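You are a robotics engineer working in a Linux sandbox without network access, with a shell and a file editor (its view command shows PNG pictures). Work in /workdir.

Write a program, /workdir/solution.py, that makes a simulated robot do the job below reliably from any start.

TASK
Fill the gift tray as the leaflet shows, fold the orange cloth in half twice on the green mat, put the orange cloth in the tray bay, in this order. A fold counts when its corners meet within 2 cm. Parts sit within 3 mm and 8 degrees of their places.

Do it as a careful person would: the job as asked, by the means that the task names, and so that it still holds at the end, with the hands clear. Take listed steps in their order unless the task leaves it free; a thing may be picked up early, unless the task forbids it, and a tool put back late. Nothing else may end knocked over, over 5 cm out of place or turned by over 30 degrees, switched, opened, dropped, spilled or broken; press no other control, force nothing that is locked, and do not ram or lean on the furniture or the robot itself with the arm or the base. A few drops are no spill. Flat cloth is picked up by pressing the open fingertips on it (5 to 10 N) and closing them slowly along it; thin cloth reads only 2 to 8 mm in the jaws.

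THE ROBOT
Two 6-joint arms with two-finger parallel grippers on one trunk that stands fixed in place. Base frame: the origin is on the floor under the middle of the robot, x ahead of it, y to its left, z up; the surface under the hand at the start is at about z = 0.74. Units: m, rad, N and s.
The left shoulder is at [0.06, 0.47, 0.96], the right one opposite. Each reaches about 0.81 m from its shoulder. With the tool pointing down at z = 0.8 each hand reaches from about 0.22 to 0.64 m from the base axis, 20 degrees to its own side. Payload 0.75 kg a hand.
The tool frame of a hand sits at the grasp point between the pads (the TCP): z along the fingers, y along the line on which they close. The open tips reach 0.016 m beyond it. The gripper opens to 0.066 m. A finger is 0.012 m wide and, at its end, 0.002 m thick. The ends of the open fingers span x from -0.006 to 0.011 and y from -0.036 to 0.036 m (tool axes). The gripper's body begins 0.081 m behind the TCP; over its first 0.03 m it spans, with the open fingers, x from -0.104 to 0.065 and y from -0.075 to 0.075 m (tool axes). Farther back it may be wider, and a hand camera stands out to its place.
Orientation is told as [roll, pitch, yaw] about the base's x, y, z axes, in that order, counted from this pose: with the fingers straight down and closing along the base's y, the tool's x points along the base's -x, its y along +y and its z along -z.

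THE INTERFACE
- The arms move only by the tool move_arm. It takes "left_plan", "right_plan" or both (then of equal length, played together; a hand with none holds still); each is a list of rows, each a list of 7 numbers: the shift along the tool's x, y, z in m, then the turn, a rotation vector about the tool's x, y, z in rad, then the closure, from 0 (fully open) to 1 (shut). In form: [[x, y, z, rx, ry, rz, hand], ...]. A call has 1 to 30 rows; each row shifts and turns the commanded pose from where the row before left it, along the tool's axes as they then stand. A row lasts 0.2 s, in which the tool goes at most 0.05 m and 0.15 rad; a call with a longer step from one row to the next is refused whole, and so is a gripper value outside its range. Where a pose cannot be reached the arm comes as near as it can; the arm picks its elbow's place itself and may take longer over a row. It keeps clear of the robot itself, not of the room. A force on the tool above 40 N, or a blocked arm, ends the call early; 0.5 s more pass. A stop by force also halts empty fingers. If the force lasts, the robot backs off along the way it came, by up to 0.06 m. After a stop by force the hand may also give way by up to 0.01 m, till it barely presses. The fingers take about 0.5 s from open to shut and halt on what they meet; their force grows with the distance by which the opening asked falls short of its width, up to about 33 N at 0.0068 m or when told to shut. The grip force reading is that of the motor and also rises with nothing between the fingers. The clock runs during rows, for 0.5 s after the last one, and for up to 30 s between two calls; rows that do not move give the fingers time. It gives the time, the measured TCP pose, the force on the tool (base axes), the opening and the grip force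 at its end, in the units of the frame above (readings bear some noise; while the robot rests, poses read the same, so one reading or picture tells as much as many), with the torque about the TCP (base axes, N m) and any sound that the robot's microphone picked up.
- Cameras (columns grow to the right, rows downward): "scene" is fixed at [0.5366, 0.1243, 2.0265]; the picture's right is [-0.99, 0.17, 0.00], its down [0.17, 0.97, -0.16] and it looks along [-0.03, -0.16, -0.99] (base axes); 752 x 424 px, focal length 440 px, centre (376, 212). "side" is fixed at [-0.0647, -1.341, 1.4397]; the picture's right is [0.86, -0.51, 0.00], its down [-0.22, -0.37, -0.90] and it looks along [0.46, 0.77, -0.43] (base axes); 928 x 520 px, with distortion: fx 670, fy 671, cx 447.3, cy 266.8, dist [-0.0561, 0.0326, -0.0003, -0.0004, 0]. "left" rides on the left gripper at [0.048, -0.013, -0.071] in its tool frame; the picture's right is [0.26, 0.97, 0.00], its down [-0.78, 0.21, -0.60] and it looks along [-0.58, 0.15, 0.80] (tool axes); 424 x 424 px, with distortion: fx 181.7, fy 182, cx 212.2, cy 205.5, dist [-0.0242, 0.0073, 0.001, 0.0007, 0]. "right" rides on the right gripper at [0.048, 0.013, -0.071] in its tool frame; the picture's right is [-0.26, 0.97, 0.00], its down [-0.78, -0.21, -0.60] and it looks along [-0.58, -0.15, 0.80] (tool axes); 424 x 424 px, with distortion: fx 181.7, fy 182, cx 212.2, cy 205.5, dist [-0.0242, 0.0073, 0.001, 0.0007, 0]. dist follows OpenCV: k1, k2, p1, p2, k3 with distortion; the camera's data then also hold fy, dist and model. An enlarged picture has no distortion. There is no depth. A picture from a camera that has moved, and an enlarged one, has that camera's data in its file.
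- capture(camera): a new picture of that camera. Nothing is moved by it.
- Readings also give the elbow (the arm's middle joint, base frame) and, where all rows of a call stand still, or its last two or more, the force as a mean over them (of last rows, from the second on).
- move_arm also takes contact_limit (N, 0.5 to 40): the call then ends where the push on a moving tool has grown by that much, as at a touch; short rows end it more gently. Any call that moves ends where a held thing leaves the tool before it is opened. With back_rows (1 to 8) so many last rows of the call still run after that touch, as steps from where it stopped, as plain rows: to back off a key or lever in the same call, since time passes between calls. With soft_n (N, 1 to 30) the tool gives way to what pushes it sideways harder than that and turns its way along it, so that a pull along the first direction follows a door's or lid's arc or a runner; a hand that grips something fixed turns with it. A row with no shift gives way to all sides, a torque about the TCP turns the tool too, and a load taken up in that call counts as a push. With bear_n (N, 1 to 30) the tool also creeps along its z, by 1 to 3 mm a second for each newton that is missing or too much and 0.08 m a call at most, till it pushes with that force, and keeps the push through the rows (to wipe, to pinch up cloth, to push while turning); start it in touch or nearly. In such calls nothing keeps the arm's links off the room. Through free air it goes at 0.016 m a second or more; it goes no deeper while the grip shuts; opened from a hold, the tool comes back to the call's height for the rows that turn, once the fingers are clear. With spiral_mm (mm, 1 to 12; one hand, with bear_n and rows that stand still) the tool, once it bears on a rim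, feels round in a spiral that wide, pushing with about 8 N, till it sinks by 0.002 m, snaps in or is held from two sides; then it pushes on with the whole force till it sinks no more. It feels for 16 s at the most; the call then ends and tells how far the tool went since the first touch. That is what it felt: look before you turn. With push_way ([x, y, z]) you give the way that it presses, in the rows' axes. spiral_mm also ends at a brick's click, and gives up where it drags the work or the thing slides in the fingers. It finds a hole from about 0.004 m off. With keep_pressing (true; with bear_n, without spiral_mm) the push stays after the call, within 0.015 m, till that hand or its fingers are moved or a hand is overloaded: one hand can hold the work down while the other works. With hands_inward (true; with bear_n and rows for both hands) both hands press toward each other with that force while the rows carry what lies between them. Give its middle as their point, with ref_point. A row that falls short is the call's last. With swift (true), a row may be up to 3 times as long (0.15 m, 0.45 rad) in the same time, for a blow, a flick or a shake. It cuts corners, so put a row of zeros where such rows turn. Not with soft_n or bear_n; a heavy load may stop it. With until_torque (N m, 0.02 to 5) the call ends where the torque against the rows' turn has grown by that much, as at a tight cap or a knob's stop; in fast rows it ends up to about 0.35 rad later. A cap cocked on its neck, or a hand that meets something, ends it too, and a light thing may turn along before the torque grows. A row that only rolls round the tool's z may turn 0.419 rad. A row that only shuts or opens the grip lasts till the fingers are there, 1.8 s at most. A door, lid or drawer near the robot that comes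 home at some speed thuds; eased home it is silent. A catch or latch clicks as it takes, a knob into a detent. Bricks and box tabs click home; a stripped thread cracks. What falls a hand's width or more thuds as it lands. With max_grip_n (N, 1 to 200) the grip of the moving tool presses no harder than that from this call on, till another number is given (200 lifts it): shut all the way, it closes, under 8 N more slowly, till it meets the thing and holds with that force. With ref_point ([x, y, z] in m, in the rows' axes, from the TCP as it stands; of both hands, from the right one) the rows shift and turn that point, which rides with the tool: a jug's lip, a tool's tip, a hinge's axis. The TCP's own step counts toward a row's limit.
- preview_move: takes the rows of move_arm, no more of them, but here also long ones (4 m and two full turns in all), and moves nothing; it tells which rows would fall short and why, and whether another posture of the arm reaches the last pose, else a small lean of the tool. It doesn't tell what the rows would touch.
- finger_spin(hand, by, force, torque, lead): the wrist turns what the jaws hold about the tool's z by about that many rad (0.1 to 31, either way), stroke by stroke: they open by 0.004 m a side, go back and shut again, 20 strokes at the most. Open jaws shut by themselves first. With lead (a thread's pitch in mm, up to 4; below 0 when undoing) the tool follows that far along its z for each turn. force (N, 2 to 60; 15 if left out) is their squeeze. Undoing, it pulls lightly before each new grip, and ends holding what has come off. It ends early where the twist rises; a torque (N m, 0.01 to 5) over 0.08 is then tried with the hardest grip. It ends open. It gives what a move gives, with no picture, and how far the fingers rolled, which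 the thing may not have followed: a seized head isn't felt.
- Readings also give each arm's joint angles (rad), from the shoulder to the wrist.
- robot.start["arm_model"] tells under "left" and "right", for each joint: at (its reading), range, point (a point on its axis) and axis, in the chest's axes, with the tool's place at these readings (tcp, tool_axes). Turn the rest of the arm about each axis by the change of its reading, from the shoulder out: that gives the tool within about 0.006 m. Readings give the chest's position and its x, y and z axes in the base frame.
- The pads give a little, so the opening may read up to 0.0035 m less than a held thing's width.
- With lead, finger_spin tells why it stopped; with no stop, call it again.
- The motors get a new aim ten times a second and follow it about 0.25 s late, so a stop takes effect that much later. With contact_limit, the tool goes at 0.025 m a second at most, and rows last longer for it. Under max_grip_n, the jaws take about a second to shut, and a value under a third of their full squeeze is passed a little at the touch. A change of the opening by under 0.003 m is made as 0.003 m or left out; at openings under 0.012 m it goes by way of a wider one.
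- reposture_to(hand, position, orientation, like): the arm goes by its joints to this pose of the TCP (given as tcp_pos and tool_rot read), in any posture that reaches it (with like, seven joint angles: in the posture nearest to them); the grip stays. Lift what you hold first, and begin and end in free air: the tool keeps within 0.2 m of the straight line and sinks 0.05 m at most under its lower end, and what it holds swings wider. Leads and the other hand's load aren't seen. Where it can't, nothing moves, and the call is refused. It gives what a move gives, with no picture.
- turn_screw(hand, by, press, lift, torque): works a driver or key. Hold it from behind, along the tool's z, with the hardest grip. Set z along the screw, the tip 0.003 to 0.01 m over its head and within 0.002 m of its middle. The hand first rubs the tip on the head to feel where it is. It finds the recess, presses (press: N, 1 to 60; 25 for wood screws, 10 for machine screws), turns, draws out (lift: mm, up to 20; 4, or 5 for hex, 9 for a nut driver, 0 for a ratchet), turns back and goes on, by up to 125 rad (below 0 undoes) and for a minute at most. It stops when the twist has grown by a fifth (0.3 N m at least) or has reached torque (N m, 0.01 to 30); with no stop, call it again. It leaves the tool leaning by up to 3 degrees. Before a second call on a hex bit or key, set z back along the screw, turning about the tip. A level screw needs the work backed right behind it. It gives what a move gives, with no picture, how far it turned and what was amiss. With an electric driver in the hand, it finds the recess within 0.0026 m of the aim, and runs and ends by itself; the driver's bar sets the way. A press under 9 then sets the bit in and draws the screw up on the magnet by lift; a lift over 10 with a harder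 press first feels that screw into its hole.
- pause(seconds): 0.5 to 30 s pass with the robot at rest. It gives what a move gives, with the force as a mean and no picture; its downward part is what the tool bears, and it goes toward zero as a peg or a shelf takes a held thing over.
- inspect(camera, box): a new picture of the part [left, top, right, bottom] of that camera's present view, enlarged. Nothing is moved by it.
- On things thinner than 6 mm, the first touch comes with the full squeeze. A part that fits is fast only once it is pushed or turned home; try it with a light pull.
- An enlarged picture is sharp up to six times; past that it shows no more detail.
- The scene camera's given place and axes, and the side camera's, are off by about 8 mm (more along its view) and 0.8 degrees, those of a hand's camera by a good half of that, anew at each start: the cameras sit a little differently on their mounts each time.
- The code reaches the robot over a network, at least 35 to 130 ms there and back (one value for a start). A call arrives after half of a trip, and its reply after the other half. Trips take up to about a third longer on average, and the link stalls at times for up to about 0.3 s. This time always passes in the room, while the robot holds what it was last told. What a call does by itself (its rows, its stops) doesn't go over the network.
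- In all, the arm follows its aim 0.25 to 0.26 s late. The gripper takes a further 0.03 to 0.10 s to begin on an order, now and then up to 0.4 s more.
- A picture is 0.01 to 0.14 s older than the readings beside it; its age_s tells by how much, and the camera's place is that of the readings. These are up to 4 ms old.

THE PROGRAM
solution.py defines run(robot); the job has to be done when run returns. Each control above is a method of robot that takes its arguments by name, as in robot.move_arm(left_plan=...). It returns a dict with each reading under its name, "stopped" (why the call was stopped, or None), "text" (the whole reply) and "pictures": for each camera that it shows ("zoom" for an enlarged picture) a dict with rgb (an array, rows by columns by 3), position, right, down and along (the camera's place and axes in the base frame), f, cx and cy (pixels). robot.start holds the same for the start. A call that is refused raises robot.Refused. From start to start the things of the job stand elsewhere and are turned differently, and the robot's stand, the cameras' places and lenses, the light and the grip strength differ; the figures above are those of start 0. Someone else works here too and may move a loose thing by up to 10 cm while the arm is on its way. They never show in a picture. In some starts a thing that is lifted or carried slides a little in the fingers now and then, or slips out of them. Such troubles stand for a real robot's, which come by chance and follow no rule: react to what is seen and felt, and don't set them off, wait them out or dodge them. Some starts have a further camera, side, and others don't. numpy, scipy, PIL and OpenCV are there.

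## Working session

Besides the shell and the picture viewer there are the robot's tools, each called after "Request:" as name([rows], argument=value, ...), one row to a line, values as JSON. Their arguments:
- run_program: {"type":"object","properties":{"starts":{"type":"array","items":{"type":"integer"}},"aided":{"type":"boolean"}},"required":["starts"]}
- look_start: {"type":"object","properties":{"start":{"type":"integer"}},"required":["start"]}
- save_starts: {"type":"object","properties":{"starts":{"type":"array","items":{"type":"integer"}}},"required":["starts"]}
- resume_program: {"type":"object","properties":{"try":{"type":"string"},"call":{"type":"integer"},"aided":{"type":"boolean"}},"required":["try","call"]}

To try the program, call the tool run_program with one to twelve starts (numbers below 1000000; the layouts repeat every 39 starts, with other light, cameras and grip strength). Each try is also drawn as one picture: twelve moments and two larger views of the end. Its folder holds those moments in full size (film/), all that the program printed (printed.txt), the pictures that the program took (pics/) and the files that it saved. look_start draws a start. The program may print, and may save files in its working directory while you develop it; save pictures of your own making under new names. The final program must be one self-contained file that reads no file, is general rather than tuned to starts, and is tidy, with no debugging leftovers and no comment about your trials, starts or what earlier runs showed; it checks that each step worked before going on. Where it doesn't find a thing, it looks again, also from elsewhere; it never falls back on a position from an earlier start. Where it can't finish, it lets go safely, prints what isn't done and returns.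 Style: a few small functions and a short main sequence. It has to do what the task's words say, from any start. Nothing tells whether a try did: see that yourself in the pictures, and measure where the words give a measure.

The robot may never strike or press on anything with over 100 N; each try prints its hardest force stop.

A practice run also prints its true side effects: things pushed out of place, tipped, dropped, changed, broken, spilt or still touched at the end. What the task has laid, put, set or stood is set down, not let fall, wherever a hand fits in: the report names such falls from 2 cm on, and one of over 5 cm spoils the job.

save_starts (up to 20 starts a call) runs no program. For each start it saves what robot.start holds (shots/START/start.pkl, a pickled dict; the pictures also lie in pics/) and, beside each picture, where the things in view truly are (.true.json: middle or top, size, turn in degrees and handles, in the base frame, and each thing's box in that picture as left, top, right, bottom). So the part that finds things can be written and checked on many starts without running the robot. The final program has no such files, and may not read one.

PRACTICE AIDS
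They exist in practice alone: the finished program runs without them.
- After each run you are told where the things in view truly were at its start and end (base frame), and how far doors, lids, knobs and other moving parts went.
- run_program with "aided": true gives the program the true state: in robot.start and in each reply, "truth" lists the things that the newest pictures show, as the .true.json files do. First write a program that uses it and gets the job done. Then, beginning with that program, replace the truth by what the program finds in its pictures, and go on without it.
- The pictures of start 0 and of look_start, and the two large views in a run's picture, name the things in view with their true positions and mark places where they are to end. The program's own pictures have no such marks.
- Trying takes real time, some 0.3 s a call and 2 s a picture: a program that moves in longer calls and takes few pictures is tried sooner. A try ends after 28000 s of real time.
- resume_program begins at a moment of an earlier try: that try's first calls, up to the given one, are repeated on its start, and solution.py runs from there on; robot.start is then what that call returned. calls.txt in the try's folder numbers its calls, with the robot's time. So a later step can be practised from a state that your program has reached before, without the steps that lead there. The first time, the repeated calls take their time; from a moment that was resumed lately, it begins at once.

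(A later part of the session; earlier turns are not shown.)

```bash
cd /workdir; ls; ls src; wc -l src/*.py; cat src/a_geom.py
```

```text
__pycache__
an1.py
an2.py
an3.py
base.py
dbg.py
dev.py
fit1.py
fit2.py
fs.py
last.py
lg.sh
mk.sh
mk2.sh
old
pics
rs.sh
runs
sh.py
shots
solution.py
sp.py
src
stack.py
start0
t1.py
tmp
tools_sheet.py
x1.py
x10r.py
x11r.py
x12r.py
x13r.py
x14r.py
x15r.py
x16r.py
x17r.py
x18.py
x18r.py
x19r.py
x2.py
x20.py
x20r.py
x21.py
x21r.py
x22.py
x23.py
x24.py
x25.py
x26.py
x27.py
x28.py
x29.py
x2r.py
x3r.py
x4r.py
x5r.py
x6r.py
x7r.py
x8.py
x8r.py
x9r.py
xbase.py
xr.py
y1.py
y2.py
y3.py
y4.py
y5.py
y6.py
y7.py
y8.py
y9.py
a_geom.py
b_arm.py
c_chart.py
d_bench.py
e_parts.py
f_cloth.py
  459 src/a_geom.py
  193 src/b_arm.py
   92 src/c_chart.py
   98 src/d_bench.py
  194 src/e_parts.py
  240 src/f_cloth.py
 1276 total
import cv2
import numpy as np
from scipy.ndimage import gaussian_filter, map_coordinates
from scipy.optimize import linear_sum_assignment
from scipy.spatial.transform import Rotation

TABLE = 0.74
UP = np.array([0.0, 0.0, 1.0])
MM = 0.001
DEG = np.pi / 180

# Half length, half width, wall, rim height and floor height of the tray.
TRAY_X, TRAY_Y, WALL, RIM, FLOOR = 0.153, 0.122, 0.006, 0.024, 0.005
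CLOTH = 0.34
BAY_X, BLOCK_X, WELL_X, WELL_FLOOR = -0.031, 0.085, 0.116, 0.012
# The leaflet's row of wells from left to right: (y on the tray, radius).
WELLS = {"stand": (0.094, 0.0147), "blue jar": (0.053, 0.0197), "bell": (0.0023, 0.0227),
         "green jar": (-0.046, 0.0197), "candlestick": (-0.092, 0.0177)}

# For each part that goes into another: which one, and how high in it its foot rests.
SOCKETS = {"stick": ("stand", 0.022), "candle": ("candlestick", 0.0295)}

# Profiles of the turned parts as (radius, height) in mm.
JAR = [(16.2, 0), (18, 1.8), (18, 32), (16.5, 37.5), (12, 42), (2.6, 44.5), (4.3, 47), (1.7, 51)]
PROFILES = {
    "stand": [(11.2, 0), (13, 2), (13, 30), (11.3, 34)],
    "blue jar": JAR,
    "green jar": JAR,
    "bell": [(20, 0), (21, 1), (21, 2.5), (19, 6.5), (17.3, 14), (14.5, 29), (12, 34), (5.6, 38.5),
             (6.7, 50), (6.7, 74), (4, 79)],
    "candlestick": [(15, 0), (16, 1), (16, 3.5), (5.6, 9), (5.6, 22), (13, 27), (13, 43), (14, 45), (14, 46)],
    "candle": [(9, 0), (10, 1), (10, 45.5), (1.5, 51)],
    "stick": [(5, 0), (6, 1), (6, 30), (3, 36)],
}


# ---------------------------------------------------------------- poses

def pose(position=(0, 0, 0), rotvec=(0, 0, 0)):
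    T = np.eye(4)
    T[:3, :3] = cv2.Rodrigues(np.array(rotvec, float))[0]
    T[:3, 3] = position
    return T


def nudge(v):
    """The pose of a six-vector: a shift and a rotation vector."""
    return pose(v[:3], v[3:])


def six(T):
    return np.r_[T[:3, 3], Rotation.from_matrix(T[:3, :3]).as_rotvec()]


def inv(T):
    out = np.eye(4)
    out[:3, :3] = T[:3, :3].T
    out[:3, 3] = -T[:3, 3] @ T[:3, :3]
    return out


def carry(T, points):
    return np.asarray(points) @ T[:3, :3].T + T[:3, 3]


def unit(v):
    return v / np.maximum(np.linalg.norm(v, axis=-1, keepdims=True), 1e-12)


def tool_pose(position, yaw=0.0, tilt=0.0, roll=0.0):
    """Fingers down, the camera's side facing away from yaw, the tips leaning toward yaw by tilt."""
    T = np.eye(4)
    T[:3, :3] = Rotation.from_euler("xyz", [roll, -tilt, yaw]).as_matrix() @ np.diag([-1.0, 1, -1])
    T[:3, 3] = position
    return T


TIP = pose((0.0035, 0, 0.017))


def tip_pose(position, yaw=0.0, tilt=0.0, roll=0.0):
    """The tool's pose with the middle between its fingertips at position."""
    return tool_pose(position, yaw, tilt, roll) @ inv(TIP)


def stance(T):
    """The fingertips' position, yaw, tilt and roll of a tool pose."""
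    roll, pitch, yaw = Rotation.from_matrix(T[:3, :3] * (-1, 1, -1)).as_euler("xyz")
    return np.r_[(T @ TIP)[:3, 3], yaw, -pitch, roll]


def shifted(T, by):
    return pose(by) @ T


def circle(radius, z, n=48):
    a = np.linspace(0, 2 * np.pi, n + 1)
    return np.c_[radius * np.cos(a), radius * np.sin(a), np.full(n + 1, z)]


# ---------------------------------------------------------------- pictures

class View:
    """One picture with its lens; stated is the camera's pose as the robot tells it."""

    def __init__(self, picture):
        self.rgb = np.asarray(picture["rgb"])
        self.size = np.array(self.rgb.shape[1::-1])
        self.focal = np.array([picture["f"], picture.get("fy", picture["f"])])
        self.centre = np.array([picture["cx"], picture["cy"]])
        self.dist = np.array(picture.get("dist", np.zeros(5)), float)
        self.stated = pose(picture["position"])
        axes = np.column_stack([picture[k] for k in ("right", "down", "along")])
        self.stated[:3, :3] = Rotation.from_matrix(axes).as_matrix()
        self.smooth = cv2.GaussianBlur(self.rgb.astype(np.float32), (0, 0), 0.7)

    def project(self, points):
        """Pixels of points in the camera's frame."""
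        xy = np.clip(points[..., :2] / np.maximum(points[..., 2:], 1e-3), -3, 3)
        x, y = xy[..., 0], xy[..., 1]
        k1, k2, p1, p2, k3 = self.dist
        r = x * x + y * y
        bent = xy * (1 + r * (k1 + r * (k2 + r * k3)))[..., None]
        bent += np.stack([2 * p1 * x * y + p2 * (r + 2 * x * x), p1 * (r + 2 * y * y) + 2 * p2 * x * y], -1)
        return self.centre + self.focal * bent

    def shows(self, pixels, margin=2):
        return ((pixels > margin) & (pixels < self.size - margin)).all(-1)

    def colours(self, pixels):
        at = [pixels[..., 1] - 0.5, pixels[..., 0] - 0.5]
        return np.stack([map_coordinates(self.smooth[..., c], at, order=1, mode="nearest") for c in range(3)], -1)

    def edge_profiles(self, pixels, normals, contrast, offsets):
        """Along each normal: how surely the wanted kind of edge is there (0 to 1), and how steep it is."""
        line = pixels[:, None] + offsets[None, :, None] * normals[:, None]
        inner, outer = self.colours(line - normals[:, None]), self.colours(line + normals[:, None])
        change = np.log(inner + 12) - np.log(outer + 12)
        light = change.mean(-1)
        any_hue = np.sqrt(((change - light[..., None]) ** 2).sum(-1) * 2 + 0.05 * light ** 2)
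        strength = np.where(contrast.any(1)[:, None], (change * contrast[:, None]).sum(-1), any_hue)
        sure = np.clip((strength - 0.05) / 0.17, 0, 1) * self.shows(line)
        return sure, np.linalg.norm(inner - outer, axis=-1)


def is_black(rgb):
    return (rgb.max(-1) < 70) & (np.ptp(rgb, axis=-1) < 16)


# ---------------------------------------------------------------- models of what is seen

# How the log colour falls across an edge, from its left to its right as seen from outside the body.
ANY, WARM, PALE, DARK, HOLLOW = (0, 0, 0), (1, -1, 0), (-1, 1, 0), (-0.3, -0.3, -0.3), (-1.6, 0, 0)


def chain(points, contrast):
    """Rows (start, end, contrast) for the edges along a line of points."""
    points = np.asarray(points, float)
    return np.c_[points[:-1], points[1:], np.tile(contrast, (len(points) - 1, 1))]


def ray_points(eye, points, axis, levels):
    """Where the rays from eye through the points cross the levels, and how far along that is."""
    way = points - eye
    t = (levels[None] - eye[axis]) / np.where(abs(way[:, axis]) < 1e-9, 1e-9, way[:, axis])[:, None]
    return eye + t[..., None] * way[:, None], t


class Part:
    """A turned part on the table, or riding on a carrier: the fingers, the tray or another part."""

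    def __init__(self, name):
        self.name, self.keys, self.carrier, self.seat = name, [name], None, None
        self.radii, self.heights = np.array(PROFILES[name], float).T * MM
        self.radius, self.height = self.radii.max(), self.heights[-1]
        self.levels = np.unique(np.r_[self.heights, np.arange(0, self.height, 0.002)])

    def put(self, belief, carrier, seat, sigma):
        self.carrier, self.seat = carrier, seat
        self.keys = [self.name] + (carrier.keys if carrier else [])
        belief.reset(self.name, 0, sigma)

    def pose(self, state):
        own = self.seat @ nudge(np.r_[state[self.name], 0])
        return self.carrier.pose(state) @ own if self.carrier else own

    def edges(self, eye):
        rows = [chain(circle(r, z), ANY) for r, z in zip(self.radii, self.heights)]
        heading, away = np.arctan2(eye[1], eye[0]), max(np.hypot(*eye[:2]), 1e-6)
        for i, slope in enumerate(np.diff(self.radii) / np.diff(self.heights)):
            grazing = (self.radii[i] + slope * (eye[2] - self.heights[i])) / away
            for a in (heading + np.arccos(grazing) * np.array([-1, 1]) if abs(grazing) < 1 else []):
                r, z = self.radii[i:i + 2], self.heights[i:i + 2]
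                rows.append(chain(np.c_[r * np.cos(a), r * np.sin(a), z], ANY))
        rows = np.vstack(rows)
        return rows[~self.hides(eye, (rows[:, :3] + rows[:, 3:6]) / 2, -0.15 * MM, np.inf)]

    def hides(self, eye, points, margin=0.001, reach=1.0):
        at, t = ray_points(eye, points, 2, self.levels)
        inside = np.hypot(at[..., 0], at[..., 1]) < np.interp(self.levels, self.heights, self.radii) + margin
        return (inside & (t > 0) & (t < reach)).any(1)


class Tray:
    keys = ["tray"]

    def pose(self, state):
        x, y, yaw = state["tray"]
        return pose((x, y, TABLE), UP * yaw)

    def edges(self, eye):
        rows = [chain(circle(r, RIM) + (WELL_X, y, 0), HOLLOW) for y, r in WELLS.values()]
        for out in np.array([(1.0, 0, 0), (0, 1, 0), (-1, 0, 0), (0, -1, 0)]):
            along = np.cross(UP, out)
            half, length = abs(out) @ (TRAY_X, TRAY_Y, 0), abs(along) @ (TRAY_X, TRAY_Y, 0)
            line = np.linspace(-1, 1, 31)[:, None] * along * (length - 0.012)
            outer, inner = line + out * half, line[::-1] + out * (half - WALL)
            outer[:, 2] = RIM if eye @ out < half else 0
            inner[:, 2] = np.where((eye @ out > half - WALL) | (inner[:, 0] > BLOCK_X), RIM, FLOOR)
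            rows += [chain(outer, WARM), chain(inner, PALE)]
        rows = np.vstack(rows)
        low = (rows[:, 2] == FLOOR) | (rows[:, 5] == FLOOR)
        crossing = ray_points(eye, rows[:, :3], 2, np.array([RIM]))[0][:, 0]
        in_bay = (abs(crossing[:, :2] - (BAY_X, 0)) < TRAY_Y - WALL).all(1)
        return rows[~low | (in_bay & (rows[:, 2] == rows[:, 5]))]

    def hides(self, eye, points):
        at = ray_points(eye, points, 2, np.array([RIM]))[0][:, 0]
        return (points[:, 2] < RIM + MM) & (abs(at[:, :2]) < (TRAY_X + MM, TRAY_Y + MM)).all(1)


class Oblong:
    """A flat rectangle on the table, with the numbers x, y, yaw and its two half sides."""
    CORNERS = np.array([(-1.0, 1, 0), (-1, -1, 0), (1, -1, 0), (1, 1, 0)])

    def __init__(self, name, contrast, height):
        self.keys, self.height = [name], height
        self.rows = np.vstack([chain(np.linspace(a, b, 40), contrast)
                               for a, b in zip(self.CORNERS, np.roll(self.CORNERS, -1, 0))])

    def pose(self, state):
        x, y, yaw, a, b = state[self.keys[0]]
        return pose((x, y, TABLE + self.height), UP * yaw) @ np.diag([a, b, 1, 1])

    def edges(self, eye):
        return self.rows


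class Sheet:
    """The cloth's outline: a ring of points, with the numbers x, y, yaw and how far each point is off its place."""

    def __init__(self, belief, place, ring, sigma, play):
        self.name, self.ring = f"cloth of {len(ring)}", np.array(ring, float)
        belief.reset(self.name, np.r_[place, np.zeros(self.ring.size)], np.r_[sigma, np.full(self.ring.size, play)])
        self.hems = [Hem(self, i) for i in range(len(ring))]

    def points(self, state):
        x, y, yaw, *off = state[self.name]
        flat = self.ring + np.reshape(off, (-1, 2))
        return carry(pose((x, y, TABLE), UP * yaw), np.c_[flat, np.zeros(len(flat))])


class Hem:
    """The cloth's edge from one point of its outline to the next."""
    ROWS = chain(np.linspace((0.04, 0, 0.002), (0.96, 0, 0.002), 16), WARM)

    def __init__(self, sheet, index):
        self.sheet, self.index, self.keys = sheet, index, [sheet.name]

    def pose(self, state):
        start, end = np.roll(self.sheet.points(state), -self.index, 0)[:2]
        T = pose(start)
        T[:3, 0] = end - start
        return T

    def edges(self, eye):
        return self.ROWS


def in_fingers(points, opening, margin):
    """Which points of the tool's frame lie within margin of a finger."""
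    x, y, z = points[..., 0], abs(points[..., 1]) - opening / 2, points[..., 2]
    levels = [-0.081, -0.045, -0.028, -0.015, 0.0175]
    return ((z < 0.0175 + margin) & (z > -0.081)
            & (x > np.interp(z, levels, [-0.026, -0.023, -0.017, -0.0125, -0.0015]) - margin)
            & (x < np.interp(z, levels, [0.026, 0.025, 0.019, 0.015, 0.0085]) + margin)
            & (y > np.interp(z, levels, [0.002, 0.005, 0.004, 0.003, 0.0]) - margin)
            & (y < np.interp(z, levels, [0.042, 0.042, 0.031, 0.015, 0.002]) + margin))


class Fingers:
    """The two fingers as the hand's own camera sees them."""
    keys = []
    OUTLINE = np.array([(15.1, 14.6, -15), (8.4, 0.65, 17.7), (-1.4, 0.1, 16.4), (-21.2, 5.5, -40)]) * MM

    def __init__(self, hand):
        self.hand = hand

    def pose(self, state):
        return self.hand.true(state)

    def edges(self, eye):
        line = self.OUTLINE + (0, self.hand.opening / 2, 0)
        return np.vstack([chain(line, DARK), chain(line[::-1] * (1, -1, 1), DARK)])

    def hides(self, eye, points):
        at, t = ray_points(eye, points, 2, np.arange(-0.064, 0.0185, 0.0015))
        lean = in_fingers(at, self.hand.opening, 0.0012) & (t > 0) & (t < 1)
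        return lean.any(1) | (points[:, 2] < eye[2] + 0.01)


# ---------------------------------------------------------------- fitting models to pictures

class Belief(dict):
    """Named groups of numbers with their joint covariance, updated picture by picture."""

    def __init__(self):
        super().__init__()
        self.slots, self.cov = {}, np.zeros((0, 0))

    def reset(self, name, mean, sigma):
        if name not in self.slots:
            self.slots[name] = len(self.cov) + np.arange(len(sigma))
            self.cov = np.pad(self.cov, (0, len(sigma)))
        slot = self.slots[name]
        self[name] = np.zeros(len(slot)) + mean
        self.cov[slot] = self.cov[:, slot] = 0
        self.cov[slot, slot] = np.square(sigma)

    def loosen(self, name, sigma):
        self.cov[self.slots[name], self.slots[name]] += np.square(sigma)

    def fade(self, name, kept, sigma):
        """Lets numbers drift back toward zero, with sigma as their spread when all is forgotten."""
        slot = self.slots[name]
        self[name] = self[name] * kept
        self.cov[slot] *= kept
        self.cov[:, slot] *= kept
        self.loosen(name, sigma * np.sqrt(1 - kept ** 2))

    def sigma(self, name):
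        return np.sqrt(np.diag(self.cov)[self.slots[name]])

    def modes(self, names):
        """Columns by which all numbers move for independent unit errors in the named ones."""
        rows = np.concatenate([self.slots[n] for n in dict.fromkeys(names)])
        root = np.linalg.cholesky(self.cov[np.ix_(rows, rows)] + 1e-14 * np.eye(len(rows)))
        return np.linalg.solve(root, self.cov[rows]).T

    def shifted(self, change):
        return {name: self[name] + change[slot] for name, slot in self.slots.items()}


class Outline:
    """Points along the visible edges of some bodies, and how their pixels move with the modes."""

    def __init__(self, view, camera, bodies, covers, belief, modes, e):
        def placed(e):
            state = belief.shifted(modes @ e)
            to_camera = inv(camera.pose(state))
            return [to_camera @ b.pose(state) for b in bodies]

        state = belief.shifted(modes @ e)
        here = placed(e)
        others = np.array([placed(e + 1e-3 * step) for step in np.eye(len(e))])
        blocks = [(b, inv(b.pose(state)) @ camera.pose(state)) for b in covers]
        columns = []
        for i, (body, T) in enumerate(zip(bodies, here)):
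            points, tangents, contrast = self.sample(view, body.edges(inv(T)[:3, 3]), T)
            seen = view.shows(view.project(carry(T, points)), 4)
            for cover, to_cover in blocks:
                if cover is not body:
                    seen[seen] = ~cover.hides(to_cover[:3, 3], carry(to_cover @ T, points[seen]))
            points, tangents, contrast = points[seen], tangents[seen], contrast[seen]
            pixels = view.project(carry(T, points))
            along = unit(view.project(carry(T, points + 1e-5 * tangents)) - pixels)
            moved = view.project(np.einsum("kij,nj->nki", others[:, i, :3], np.c_[points, np.ones(len(points))]))
            columns.append((pixels, along[:, ::-1] * (-1, 1), contrast, (moved - pixels[:, None]) / 1e-3,
                            np.full(len(points), i)))
        self.pixels, self.normals, self.contrast, motion, self.owner = map(np.concatenate, zip(*columns))
        self.slopes = np.einsum("nki,ni->nk", motion, self.normals)
        self.counts = np.bincount(self.owner, minlength=len(bodies))

    @staticmethod
    def sample(view, rows, T):
        ends = carry(T, rows[:, :6].reshape(-1, 2, 3))
        pixels = view.project(ends)
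        useful = (ends[..., 2] > 0.01).all(1) & view.shows(pixels, -view.size.min() / 2).any(1)
        rows, lengths = rows[useful], np.linalg.norm(pixels[useful, 1] - pixels[useful, 0], axis=1)
        total = np.r_[0, np.cumsum(lengths)]
        at = np.interp(np.arange(1, total[-1], max(2.5, total[-1] / 400)), total, np.arange(len(total)))
        rows, way = rows[at.astype(int)], rows[at.astype(int), 3:6] - rows[at.astype(int), :3]
        return rows[:, :3] + (at % 1)[:, None] * way, unit(way), rows[:, 6:]


def coarse_match(view, outline, e, spread, rng):
    """The best of many random tries round e, drawn ever closer. Gives it and the spread left."""
    reach = int(np.clip(3.5 * np.sqrt((outline.slopes ** 2).sum(1).max()) * spread, 5, 70))
    sure, _ = view.edge_profiles(outline.pixels, outline.normals, outline.contrast, np.arange(-reach, reach + 1.0))
    weights = 1 / np.sqrt(outline.counts[outline.owner] + 30)
    sure = np.pad(sure * weights[:, None], ((0, 0), (1, 1)))
    best, root = np.zeros(len(e)), np.eye(len(e)) * spread
    for _ in range(6):
        tries = best + rng.standard_normal((1200, len(e))) @ root
        blur = max(0.3 * np.sqrt(((outline.slopes @ root.T) ** 2).sum(1).mean()), 0.7)
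        soft = gaussian_filter(sure, (0, blur), mode="constant") * np.sqrt(1 + (blur / 1.2) ** 2)
        columns = np.clip(np.rint(tries @ outline.slopes.T).astype(int) + reach + 1, 0, 2 * reach + 2)
        score = 3 * np.minimum(soft, weights[:, None])[np.arange(len(sure)), columns].sum(1)
        elite = tries[np.argsort(score - 0.5 * ((e + tries) ** 2).sum(1))[-60:]]
        best = elite.mean(0)
        root = np.linalg.cholesky(np.cov(elite.T) + 0.15 * root.T @ root).T
    return e + best


def fine_match(view, outline, e, reach):
    """One robust step toward the nearest edges. Gives e, its information, and which points lie on edges."""
    offsets = np.arange(-reach - 0.5, reach + 0.6, 0.5)
    sure, steep = view.edge_profiles(outline.pixels, outline.normals, outline.contrast, offsets)
    peak = np.zeros(steep.shape, bool)
    peak[:, 1:-1] = (steep[:, 1:-1] >= steep[:, :-2]) & (steep[:, 1:-1] > steep[:, 2:])
    merit = peak * sure * steep ** 0.5 * np.exp(-0.5 * (offsets / reach) ** 2)
    rows, k = np.arange(len(merit)), merit.argmax(1).clip(1, len(offsets) - 2)
    a, b, c = steep[rows, k - 1], steep[rows, k], steep[rows, k + 1]
    found = offsets[k] + 0.25 * np.clip((a - c) / np.minimum(a - 2 * b + c, -1e-6), -1, 1)
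    trust = (merit[rows, k] > 0) * sure[rows, k] / (0.6 ** 2 * (1 + outline.counts[outline.owner] / 25))
    step = np.zeros(len(e))
    for scale in np.geomspace(reach, max(0.6, reach / 4), 5):
        weighted = outline.slopes.T * trust / (1 + ((found - outline.slopes @ step) / scale) ** 2)
        information = np.eye(len(e)) + weighted @ outline.slopes
        step = np.linalg.solve(information, weighted @ found - e)
    return e + step, information, (trust > 0) & (sure[rows, k] > 0.3) & (abs(found - outline.slopes @ step) < 1.5)


class Fit:
    """Matches bodies to a view. support tells the share of each outline that lies on edges; keep() adopts it."""

    def __init__(self, belief, view, camera, bodies, covers=(), search=1.0):
        self.belief, self.modes = belief, belief.modes(camera.keys + [k for b in bodies for k in b.keys])
        self.e, self.information = np.zeros(self.modes.shape[1]), np.eye(self.modes.shape[1])
        self.support, self.counts = dict.fromkeys(bodies, 0.0), dict.fromkeys(bodies, 0)
        rng = np.random.default_rng(0)
        for spread, reach in ((1.2 * search, 0), (0.4 * search, 0), (0, 5), (0, 3), (0, 2)):
            self.outline = outline = Outline(view, camera, bodies, covers, belief, self.modes, self.e)
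            if len(outline.pixels) < 8:
                return
            if reach:
                self.e, self.information, self.on_edge = fine_match(view, outline, self.e, reach)
            elif np.sqrt((outline.slopes ** 2).sum(1).mean()) * spread > 1.5:
                self.e = coarse_match(view, outline, self.e, spread, rng)
        hits = np.bincount(outline.owner, self.on_edge, len(bodies))
        counts = np.bincount(outline.owner, self.on_edge | ~is_black(view.colours(outline.pixels)), len(bodies))
        self.support, self.counts = dict(zip(bodies, hits / np.maximum(counts, 1))), dict(zip(bodies, counts))

    def state(self):
        return self.belief.shifted(self.modes @ self.e)

    def keep(self):
        self.belief.update(self.state())
        self.belief.cov -= self.modes @ (np.eye(len(self.e)) - np.linalg.inv(self.information)) @ self.modes.T
```

```bash
cd /workdir; cat src/b_arm.py; cat src/c_chart.py
```

```text
# ---------------------------------------------------------------- arms

JOINTS = [0, 1, 3, 4, 5, 6]
# Half the way by which each joint's command can move before friction lets the joint follow.
PLAY = np.array([0.15, 0.62, 0.42, 0.28, 0.3, 0.22]) * DEG
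SAG = np.array([0.0012] * 3 + [0.3 * DEG] * 3)
JAWS, REACH = 0.066, 0.597


def between(start, goal, step=0.03, count=1):
    """Tool poses that take the fingertips straight to goal and ease into it. The yaw never passes the back."""
    a, b = stance(start), stance(goal)
    steps = max(np.linalg.norm((b - a)[:3]) / step, np.linalg.norm((b - a)[3:]) / 0.12)
    shares = np.linspace(0, 1, int(max(count, np.ceil(steps))) + 1)[1:]
    eased = np.r_[shares[:-1], 1 - shares[0] / 3, 1] if step > 0.02 else shares
    return [tip_pose(s[:3], *s[3:]) for s in a + eased[:, None] * (b - a)]


class Arm:
    """One arm with its hand and camera. Goals are true poses; the belief holds how the readings err."""

    def __init__(self, robot, belief, side):
        self.robot, self.belief, self.side = robot, belief, side
        model, chest = robot.start["arm_model"][side], np.array(robot.start["chest position"])
        self.rest, self.limits = np.array(model["at"])[JOINTS], np.array(model["range"])[JOINTS]
        self.pivots, self.axes = np.array(model["point"])[JOINTS] + chest, unit(np.array(model["axis"])[JOINTS])
        self.home = pose(model["tcp"] + chest, Rotation.from_matrix(np.transpose(model["tool_axes"])).as_rotvec())
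        self.shoulder = self.pivots[1]
        self.keys = [f"{side} {what}" for what in ("joints", "tool", "sag", "mount", "base")]
        belief.reset(self.keys[0], 0, np.array([1, 1, 1, 2.5, 2.5, 2.5]) * DEG)
        belief.reset(self.keys[1], 0, [0.002] * 3 + [0.4 * DEG] * 3)
        belief.reset(self.keys[2], 0, SAG)
        belief.reset(self.keys[3], 0, [0.005] * 3 + [0.4 * DEG] * 3)
        belief.reset(self.keys[4], 0, [0.004, 0.004, 0.003])
        self.fingers = Fingers(self)
        self.q, self.slack, self.closure = self.rest, np.zeros(6), 0.0
        self.read(robot.start)
        self.aim = self.q
        self.mount = inv(self.forward(self.q)[0]) @ View(robot.start["pictures"][side]).stated

    def forward(self, q):
        """The tool's pose and Jacobian at these joint angles."""
        T, pivots, axes = np.eye(4), [], []
        for pivot, axis, angle in zip(self.pivots, self.axes, q - self.rest):
            pivots.append(carry(T, pivot))
            axes.append(T[:3, :3] @ axis)
            turn = pose(rotvec=axis * angle)
            turn[:3, 3] = pivot - turn[:3, :3] @ pivot
            T = T @ turn
        T = T @ self.home
        return T, np.hstack([np.cross(axes, T[:3, 3] - pivots), axes]).T

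    def solve(self, goal, q):
        for _ in range(25):
            T, J = self.forward(q)
            miss = np.r_[goal[:3, 3] - T[:3, 3], cv2.Rodrigues(goal[:3, :3] @ T[:3, :3].T)[0].ravel()]
            if abs(miss).max() < 1e-5:
                break
            step = np.linalg.solve(J.T @ J + 1e-6 * np.eye(6), J.T @ miss)
            q = np.clip(q + step / max(1, abs(step).max() / 0.4), *self.limits.T)
        return q

    def comfortable(self, T):
        """Joint angles from which solve finds the elbow-up posture for T."""
        heading = np.arctan2(*(self.wrist(T) - self.shoulder)[1::-1])
        return np.array([heading, 0.45, 1.5, 0, 1.2, heading - stance(T)[3]])

    def wrist(self, T):
        return carry(T @ inv(self.home), self.pivots[4])

    def stretch(self, T):
        """How far the wrist is from the shoulder with the tool at T."""
        return np.linalg.norm(self.wrist(T) - self.shoulder)

    def true(self, state=None):
        joints, tool, sag, _, base = ((state or self.belief)[k] for k in self.keys)
        return shifted(self.forward(self.q + joints)[0] @ nudge(tool + sag), base)

    def tip(self):
        return (self.true() @ TIP)[:3, 3]

    def pose(self, state):
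        """Where the hand's camera truly is."""
        return self.true(state) @ self.mount @ nudge(state[self.keys[3]])

    def read(self, reply):
        roll, pitch, yaw = reply[f"{self.side}_tool_rot"]
        self.arrive(tool_pose(reply[f"{self.side}_tcp_pos"], yaw, -pitch, roll),
                    np.array(reply[f"{self.side}_joint angles"])[JOINTS])
        self.opening = reply[f"{self.side}_grip_width"]
        self.force = np.array(reply[f"{self.side}_contact_force"])

    def arrive(self, reading, near):
        before, self.q = self.q, self.solve(reading, near)
        self.belief.fade(self.keys[2], np.exp(-np.linalg.norm(self.q - before) / 0.7), SAG)
        return self.q - before

    def look(self, box=None):
        if box is None:
            view = View(self.robot.capture(camera=self.side)["pictures"][self.side])
        else:
            view = View(self.robot.inspect(camera=self.side, box=[int(v) for v in box])["pictures"]["zoom"])
        self.arrive(view.stated @ inv(self.mount), self.q)
        return view

    def rows(self, path, closures):
        """Rows that lead the true tool along the path, each joint's command ahead by its play."""
        joints, tool, sag, _, base = (self.belief[k] for k in self.keys)
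        q, aim, rows = self.q, self.forward(self.aim)[0], []
        bias = self.aim - self.q - self.slack
        for goal, closure in zip(path, np.broadcast_to(closures, len(path))):
            goal = shifted(goal, -base) @ inv(nudge(tool + sag))
            goal = shifted(goal, -max(self.stretch(goal) - REACH, 0) * unit(self.wrist(goal) - self.shoulder))
            before, q = q, self.solve(goal, q + joints) - joints
            self.slack = np.clip(self.slack + 6 * (q - before), -PLAY, PLAY)
            self.aim = q + bias + self.slack
            row = six(inv(aim) @ self.forward(self.aim)[0])
            row /= max(1, np.linalg.norm(row[:3]) / 0.049, np.linalg.norm(row[3:]) / 0.148)
            aim = aim @ nudge(row)
            rows.append([*map(float, row), float(closure)])
        self.aim, self.closure = self.solve(aim, self.aim), rows[-1][6]
        return rows

    def still(self, closures):
        """Rows that only work the jaws."""
        self.closure = float(closures[-1])
        return [[0.0] * 6 + [float(c)] for c in closures]

    def go(self, goal, closure=None, step=0.03, **options):
        return self.follow(between(self.true(), goal, step), closure, **options)

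    def follow(self, path, closure=None, **options):
        return play({self: self.rows(path, self.closure if closure is None else closure)}, **options)

    def come_down(self, goal, rise=0.012):
        """Rises and comes down on the goal, as small steps from rest make the joints stick and jump."""
        return self.follow([shifted(goal, UP * rise * share) for share in (1, 1, 0.5, 0)])


def play(plans, **options):
    """Plays the rows of one or both arms. Gives why they were stopped, if they were."""
    arms = list(plans)
    for first in range(0, len(plans[arms[0]]), 30):
        reply = arms[0].robot.move_arm(**{f"{a.side}_plan": plans[a][first:first + 30] for a in arms}, **options)
        for arm in arms:
            arm.read(reply)
            arm.reply = reply
            if reply["stopped"] or "bear_n" in options:
                arm.aim, arm.slack = arm.q, np.zeros(6)
        if reply["stopped"]:
            break
    return reply["stopped"]


def together(*ways, closure=None, step=0.03):
    """Takes arms along their ways in step with each other. Each way maps the arms to their next poses."""
    paths = {arm: [arm.true()] for arm in ways[0]}
    for way in ways:
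        count = max(len(between(paths[arm][-1], way[arm], step)) for arm in paths)
        for arm, path in paths.items():
            path += between(path[-1], way[arm], step, count)
    return play({arm: arm.rows(path[1:], arm.closure if closure is None else closure) for arm, path in paths.items()})


def work_jaws(arms, opening, rows=3, **options):
    """Opens or shuts the jaws of arms at rest."""
    return play({arm: arm.still(np.linspace(arm.closure, 1 - opening / JAWS, rows + 1)[1:]) for arm in arms}, **options)


class Overhead:
    """The fixed camera above the table."""
    keys = ["scene"]

    def __init__(self, robot, belief):
        self.robot, self.first = robot, View(robot.start["pictures"]["scene"])
        belief.reset("scene", 0, [0.008, 0.008, 0.016] + [0.8 * DEG] * 3)

    def pose(self, state):
        return self.first.stated @ nudge(state["scene"])

    def look(self, box=None):
        if box is None:
            return View(self.robot.capture(camera="scene")["pictures"]["scene"])
        return View(self.robot.inspect(camera="scene", box=[int(v) for v in box])["pictures"]["zoom"])


def box_round(view, camera, points, margin=4):
    """The part of the camera's view that holds these points."""
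    pixels = view.project(carry(inv(camera), points))
    low = np.clip(pixels.min(0) - margin, 0, view.size - 24)
    return np.r_[low, np.clip(pixels.max(0) + margin, low + 24, view.size)]


# ---------------------------------------------------------------- finding things by their colours

TINTS = {"stand": (0.68, 0.12), "blue jar": (0.0, 1.0), "bell": (0.63, -0.68), "green jar": (-0.4, -0.3),
         "candlestick": (0.72, -0.68), "candle": (0.5, 0.27), "stick": (0.68, -0.1)}


class Chart:
    """A view laid out flat on a level: rows run along x, columns along y."""

    def __init__(self, view, camera, low, high, step, level=TABLE):
        x, y = np.meshgrid(np.arange(low[0], high[0], step), np.arange(low[1], high[1], step), indexing="ij")
        self.step, self.eye, self.points = step, camera[:3, 3], np.dstack([x, y, np.full(x.shape, level)])
        pixels = view.project(carry(inv(camera), self.points))
        self.seen = view.shows(pixels)
        self.rgb = view.colours(pixels) * self.seen[..., None]

    def largest(self, mask, narrowest, gaps=0.0):
        """The points of the mask's largest patch, with small gaps closed and narrow strips left out."""
        mask = mask.astype(np.uint8)
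        for kind, width in ((cv2.MORPH_CLOSE, gaps), (cv2.MORPH_OPEN, narrowest)):
            mask = cv2.morphologyEx(mask, kind, np.ones((int(width / self.step) | 1,) * 2))
        count, labels, stats, _ = cv2.connectedComponentsWithStats(mask)
        return self.points[labels == 1 + stats[1:, 4].argmax()] if count > 1 else np.zeros((0, 3))

    def tints(self):
        """The logs of red to green and of blue to green, counted from those of the mat."""
        logs = np.log(self.rgb + 8)
        tints = logs[..., ::2] - logs[..., 1:2]
        return (tints - np.median(tints[is_green(self.rgb)], 0)) * self.seen[..., None]

    def likeness(self, part, tile=40):
        """For each point, how much the picture looks as if the part stood there (up to 1)."""
        tints, reach = self.tints(), int(0.07 / self.step)
        own = np.exp(-((tints - TINTS[part.name]) ** 2).sum(-1) / 0.25)
        own *= np.clip(np.linalg.norm(tints, axis=-1) / 0.15 - 0.7, 0, 1)
        out, own = np.zeros(own.shape), np.pad(own, reach).astype(np.float32)
        grid = np.moveaxis(np.mgrid[-reach:reach + 1, -reach:reach + 1], 0, -1) * self.step
        for i, j in np.ndindex(*np.ceil(np.array(out.shape) / tile).astype(int)):
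            rows, columns = slice(i * tile, (i + 1) * tile), slice(j * tile, (j + 1) * tile)
            window = own[i * tile:(i + 1) * tile + 2 * reach, j * tile:(j + 1) * tile + 2 * reach]
            if window[reach // 2:-reach // 2, reach // 2:-reach // 2].max() > 0.5:
                away = self.points[rows, columns].mean((0, 1)) - self.eye
                gap = np.full(grid.shape[:2], 1.0)
                for z in part.levels[::2]:
                    grown = away[2] / (away[2] + z)
                    radius = np.interp(z, part.heights, part.radii) * grown
                    gap = np.minimum(gap, np.hypot(*np.moveaxis(grid - away[:2] * (grown - 1), -1, 0)) - radius)
                inside, ring = gap < 0, (gap > MM) & (gap < 4.5 * MM)
                shape = (inside / inside.sum() - ring / ring.sum()).astype(np.float32)
                out[rows, columns] = cv2.matchTemplate(window, shape, cv2.TM_CCORR)
        return out


def is_green(rgb):
    return (rgb[..., 1] > 1.25 * rgb[..., 0] + 3) & (rgb[..., 1] > 1.05 * rgb[..., 2])


def is_crimson(rgb):
    return (rgb[..., 0] > 1.7 * rgb[..., 1] + 8) & (rgb[..., 2] > 0.75 * rgb[..., 1])


def is_orange(rgb):
    return (rgb[..., 0] > 1.15 * rgb[..., 1] + 5) & (rgb[..., 1] > 1.35 * rgb[..., 2] + 10)


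def is_warm(rgb):
    return (rgb[..., 0] > 1.15 * rgb[..., 1] + 5) & (rgb[..., 0] > 1.6 * rgb[..., 2])


def rectangle_round(points):
    """x, y, yaw and half sides of the smallest rectangle round the points, with the yaw nearest to 0."""
    centre, sides, degrees = cv2.minAreaRect((points[:, :2] / MM).astype(np.float32))
    quarters = round(degrees / 90)
    return np.r_[np.array(centre) * MM, (degrees - 90 * quarters) * DEG, np.roll(sides, quarters) * MM / 2]


def spot_parts(chart, parts, taken):
    """Where the parts stand in a chart: the clearest spots, shared out so that all fit best."""
    points = chart.points.reshape(-1, 3)
    maps = np.array([chart.likeness(part).ravel() for part in parts])
    for point in taken:
        maps[:, np.linalg.norm((points - point)[:, :2], axis=1) < 0.024] = 0
    scores, places = [], []
    for _ in range(len(parts) + 3):
        away = np.linalg.norm(points - points[maps.max(0).argmax()], axis=1)
        scores.append(maps[:, away < 0.012].max(1))
        places.append(points[away < 0.012][maps[:, away < 0.012].argmax(1)])
        maps[:, away < 0.022] = 0
    spots, owners = linear_sum_assignment(np.square(scores), maximize=True)
    return {parts[j]: places[i][j] for i, j in zip(spots, owners) if scores[i][j] > 0.45}
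```

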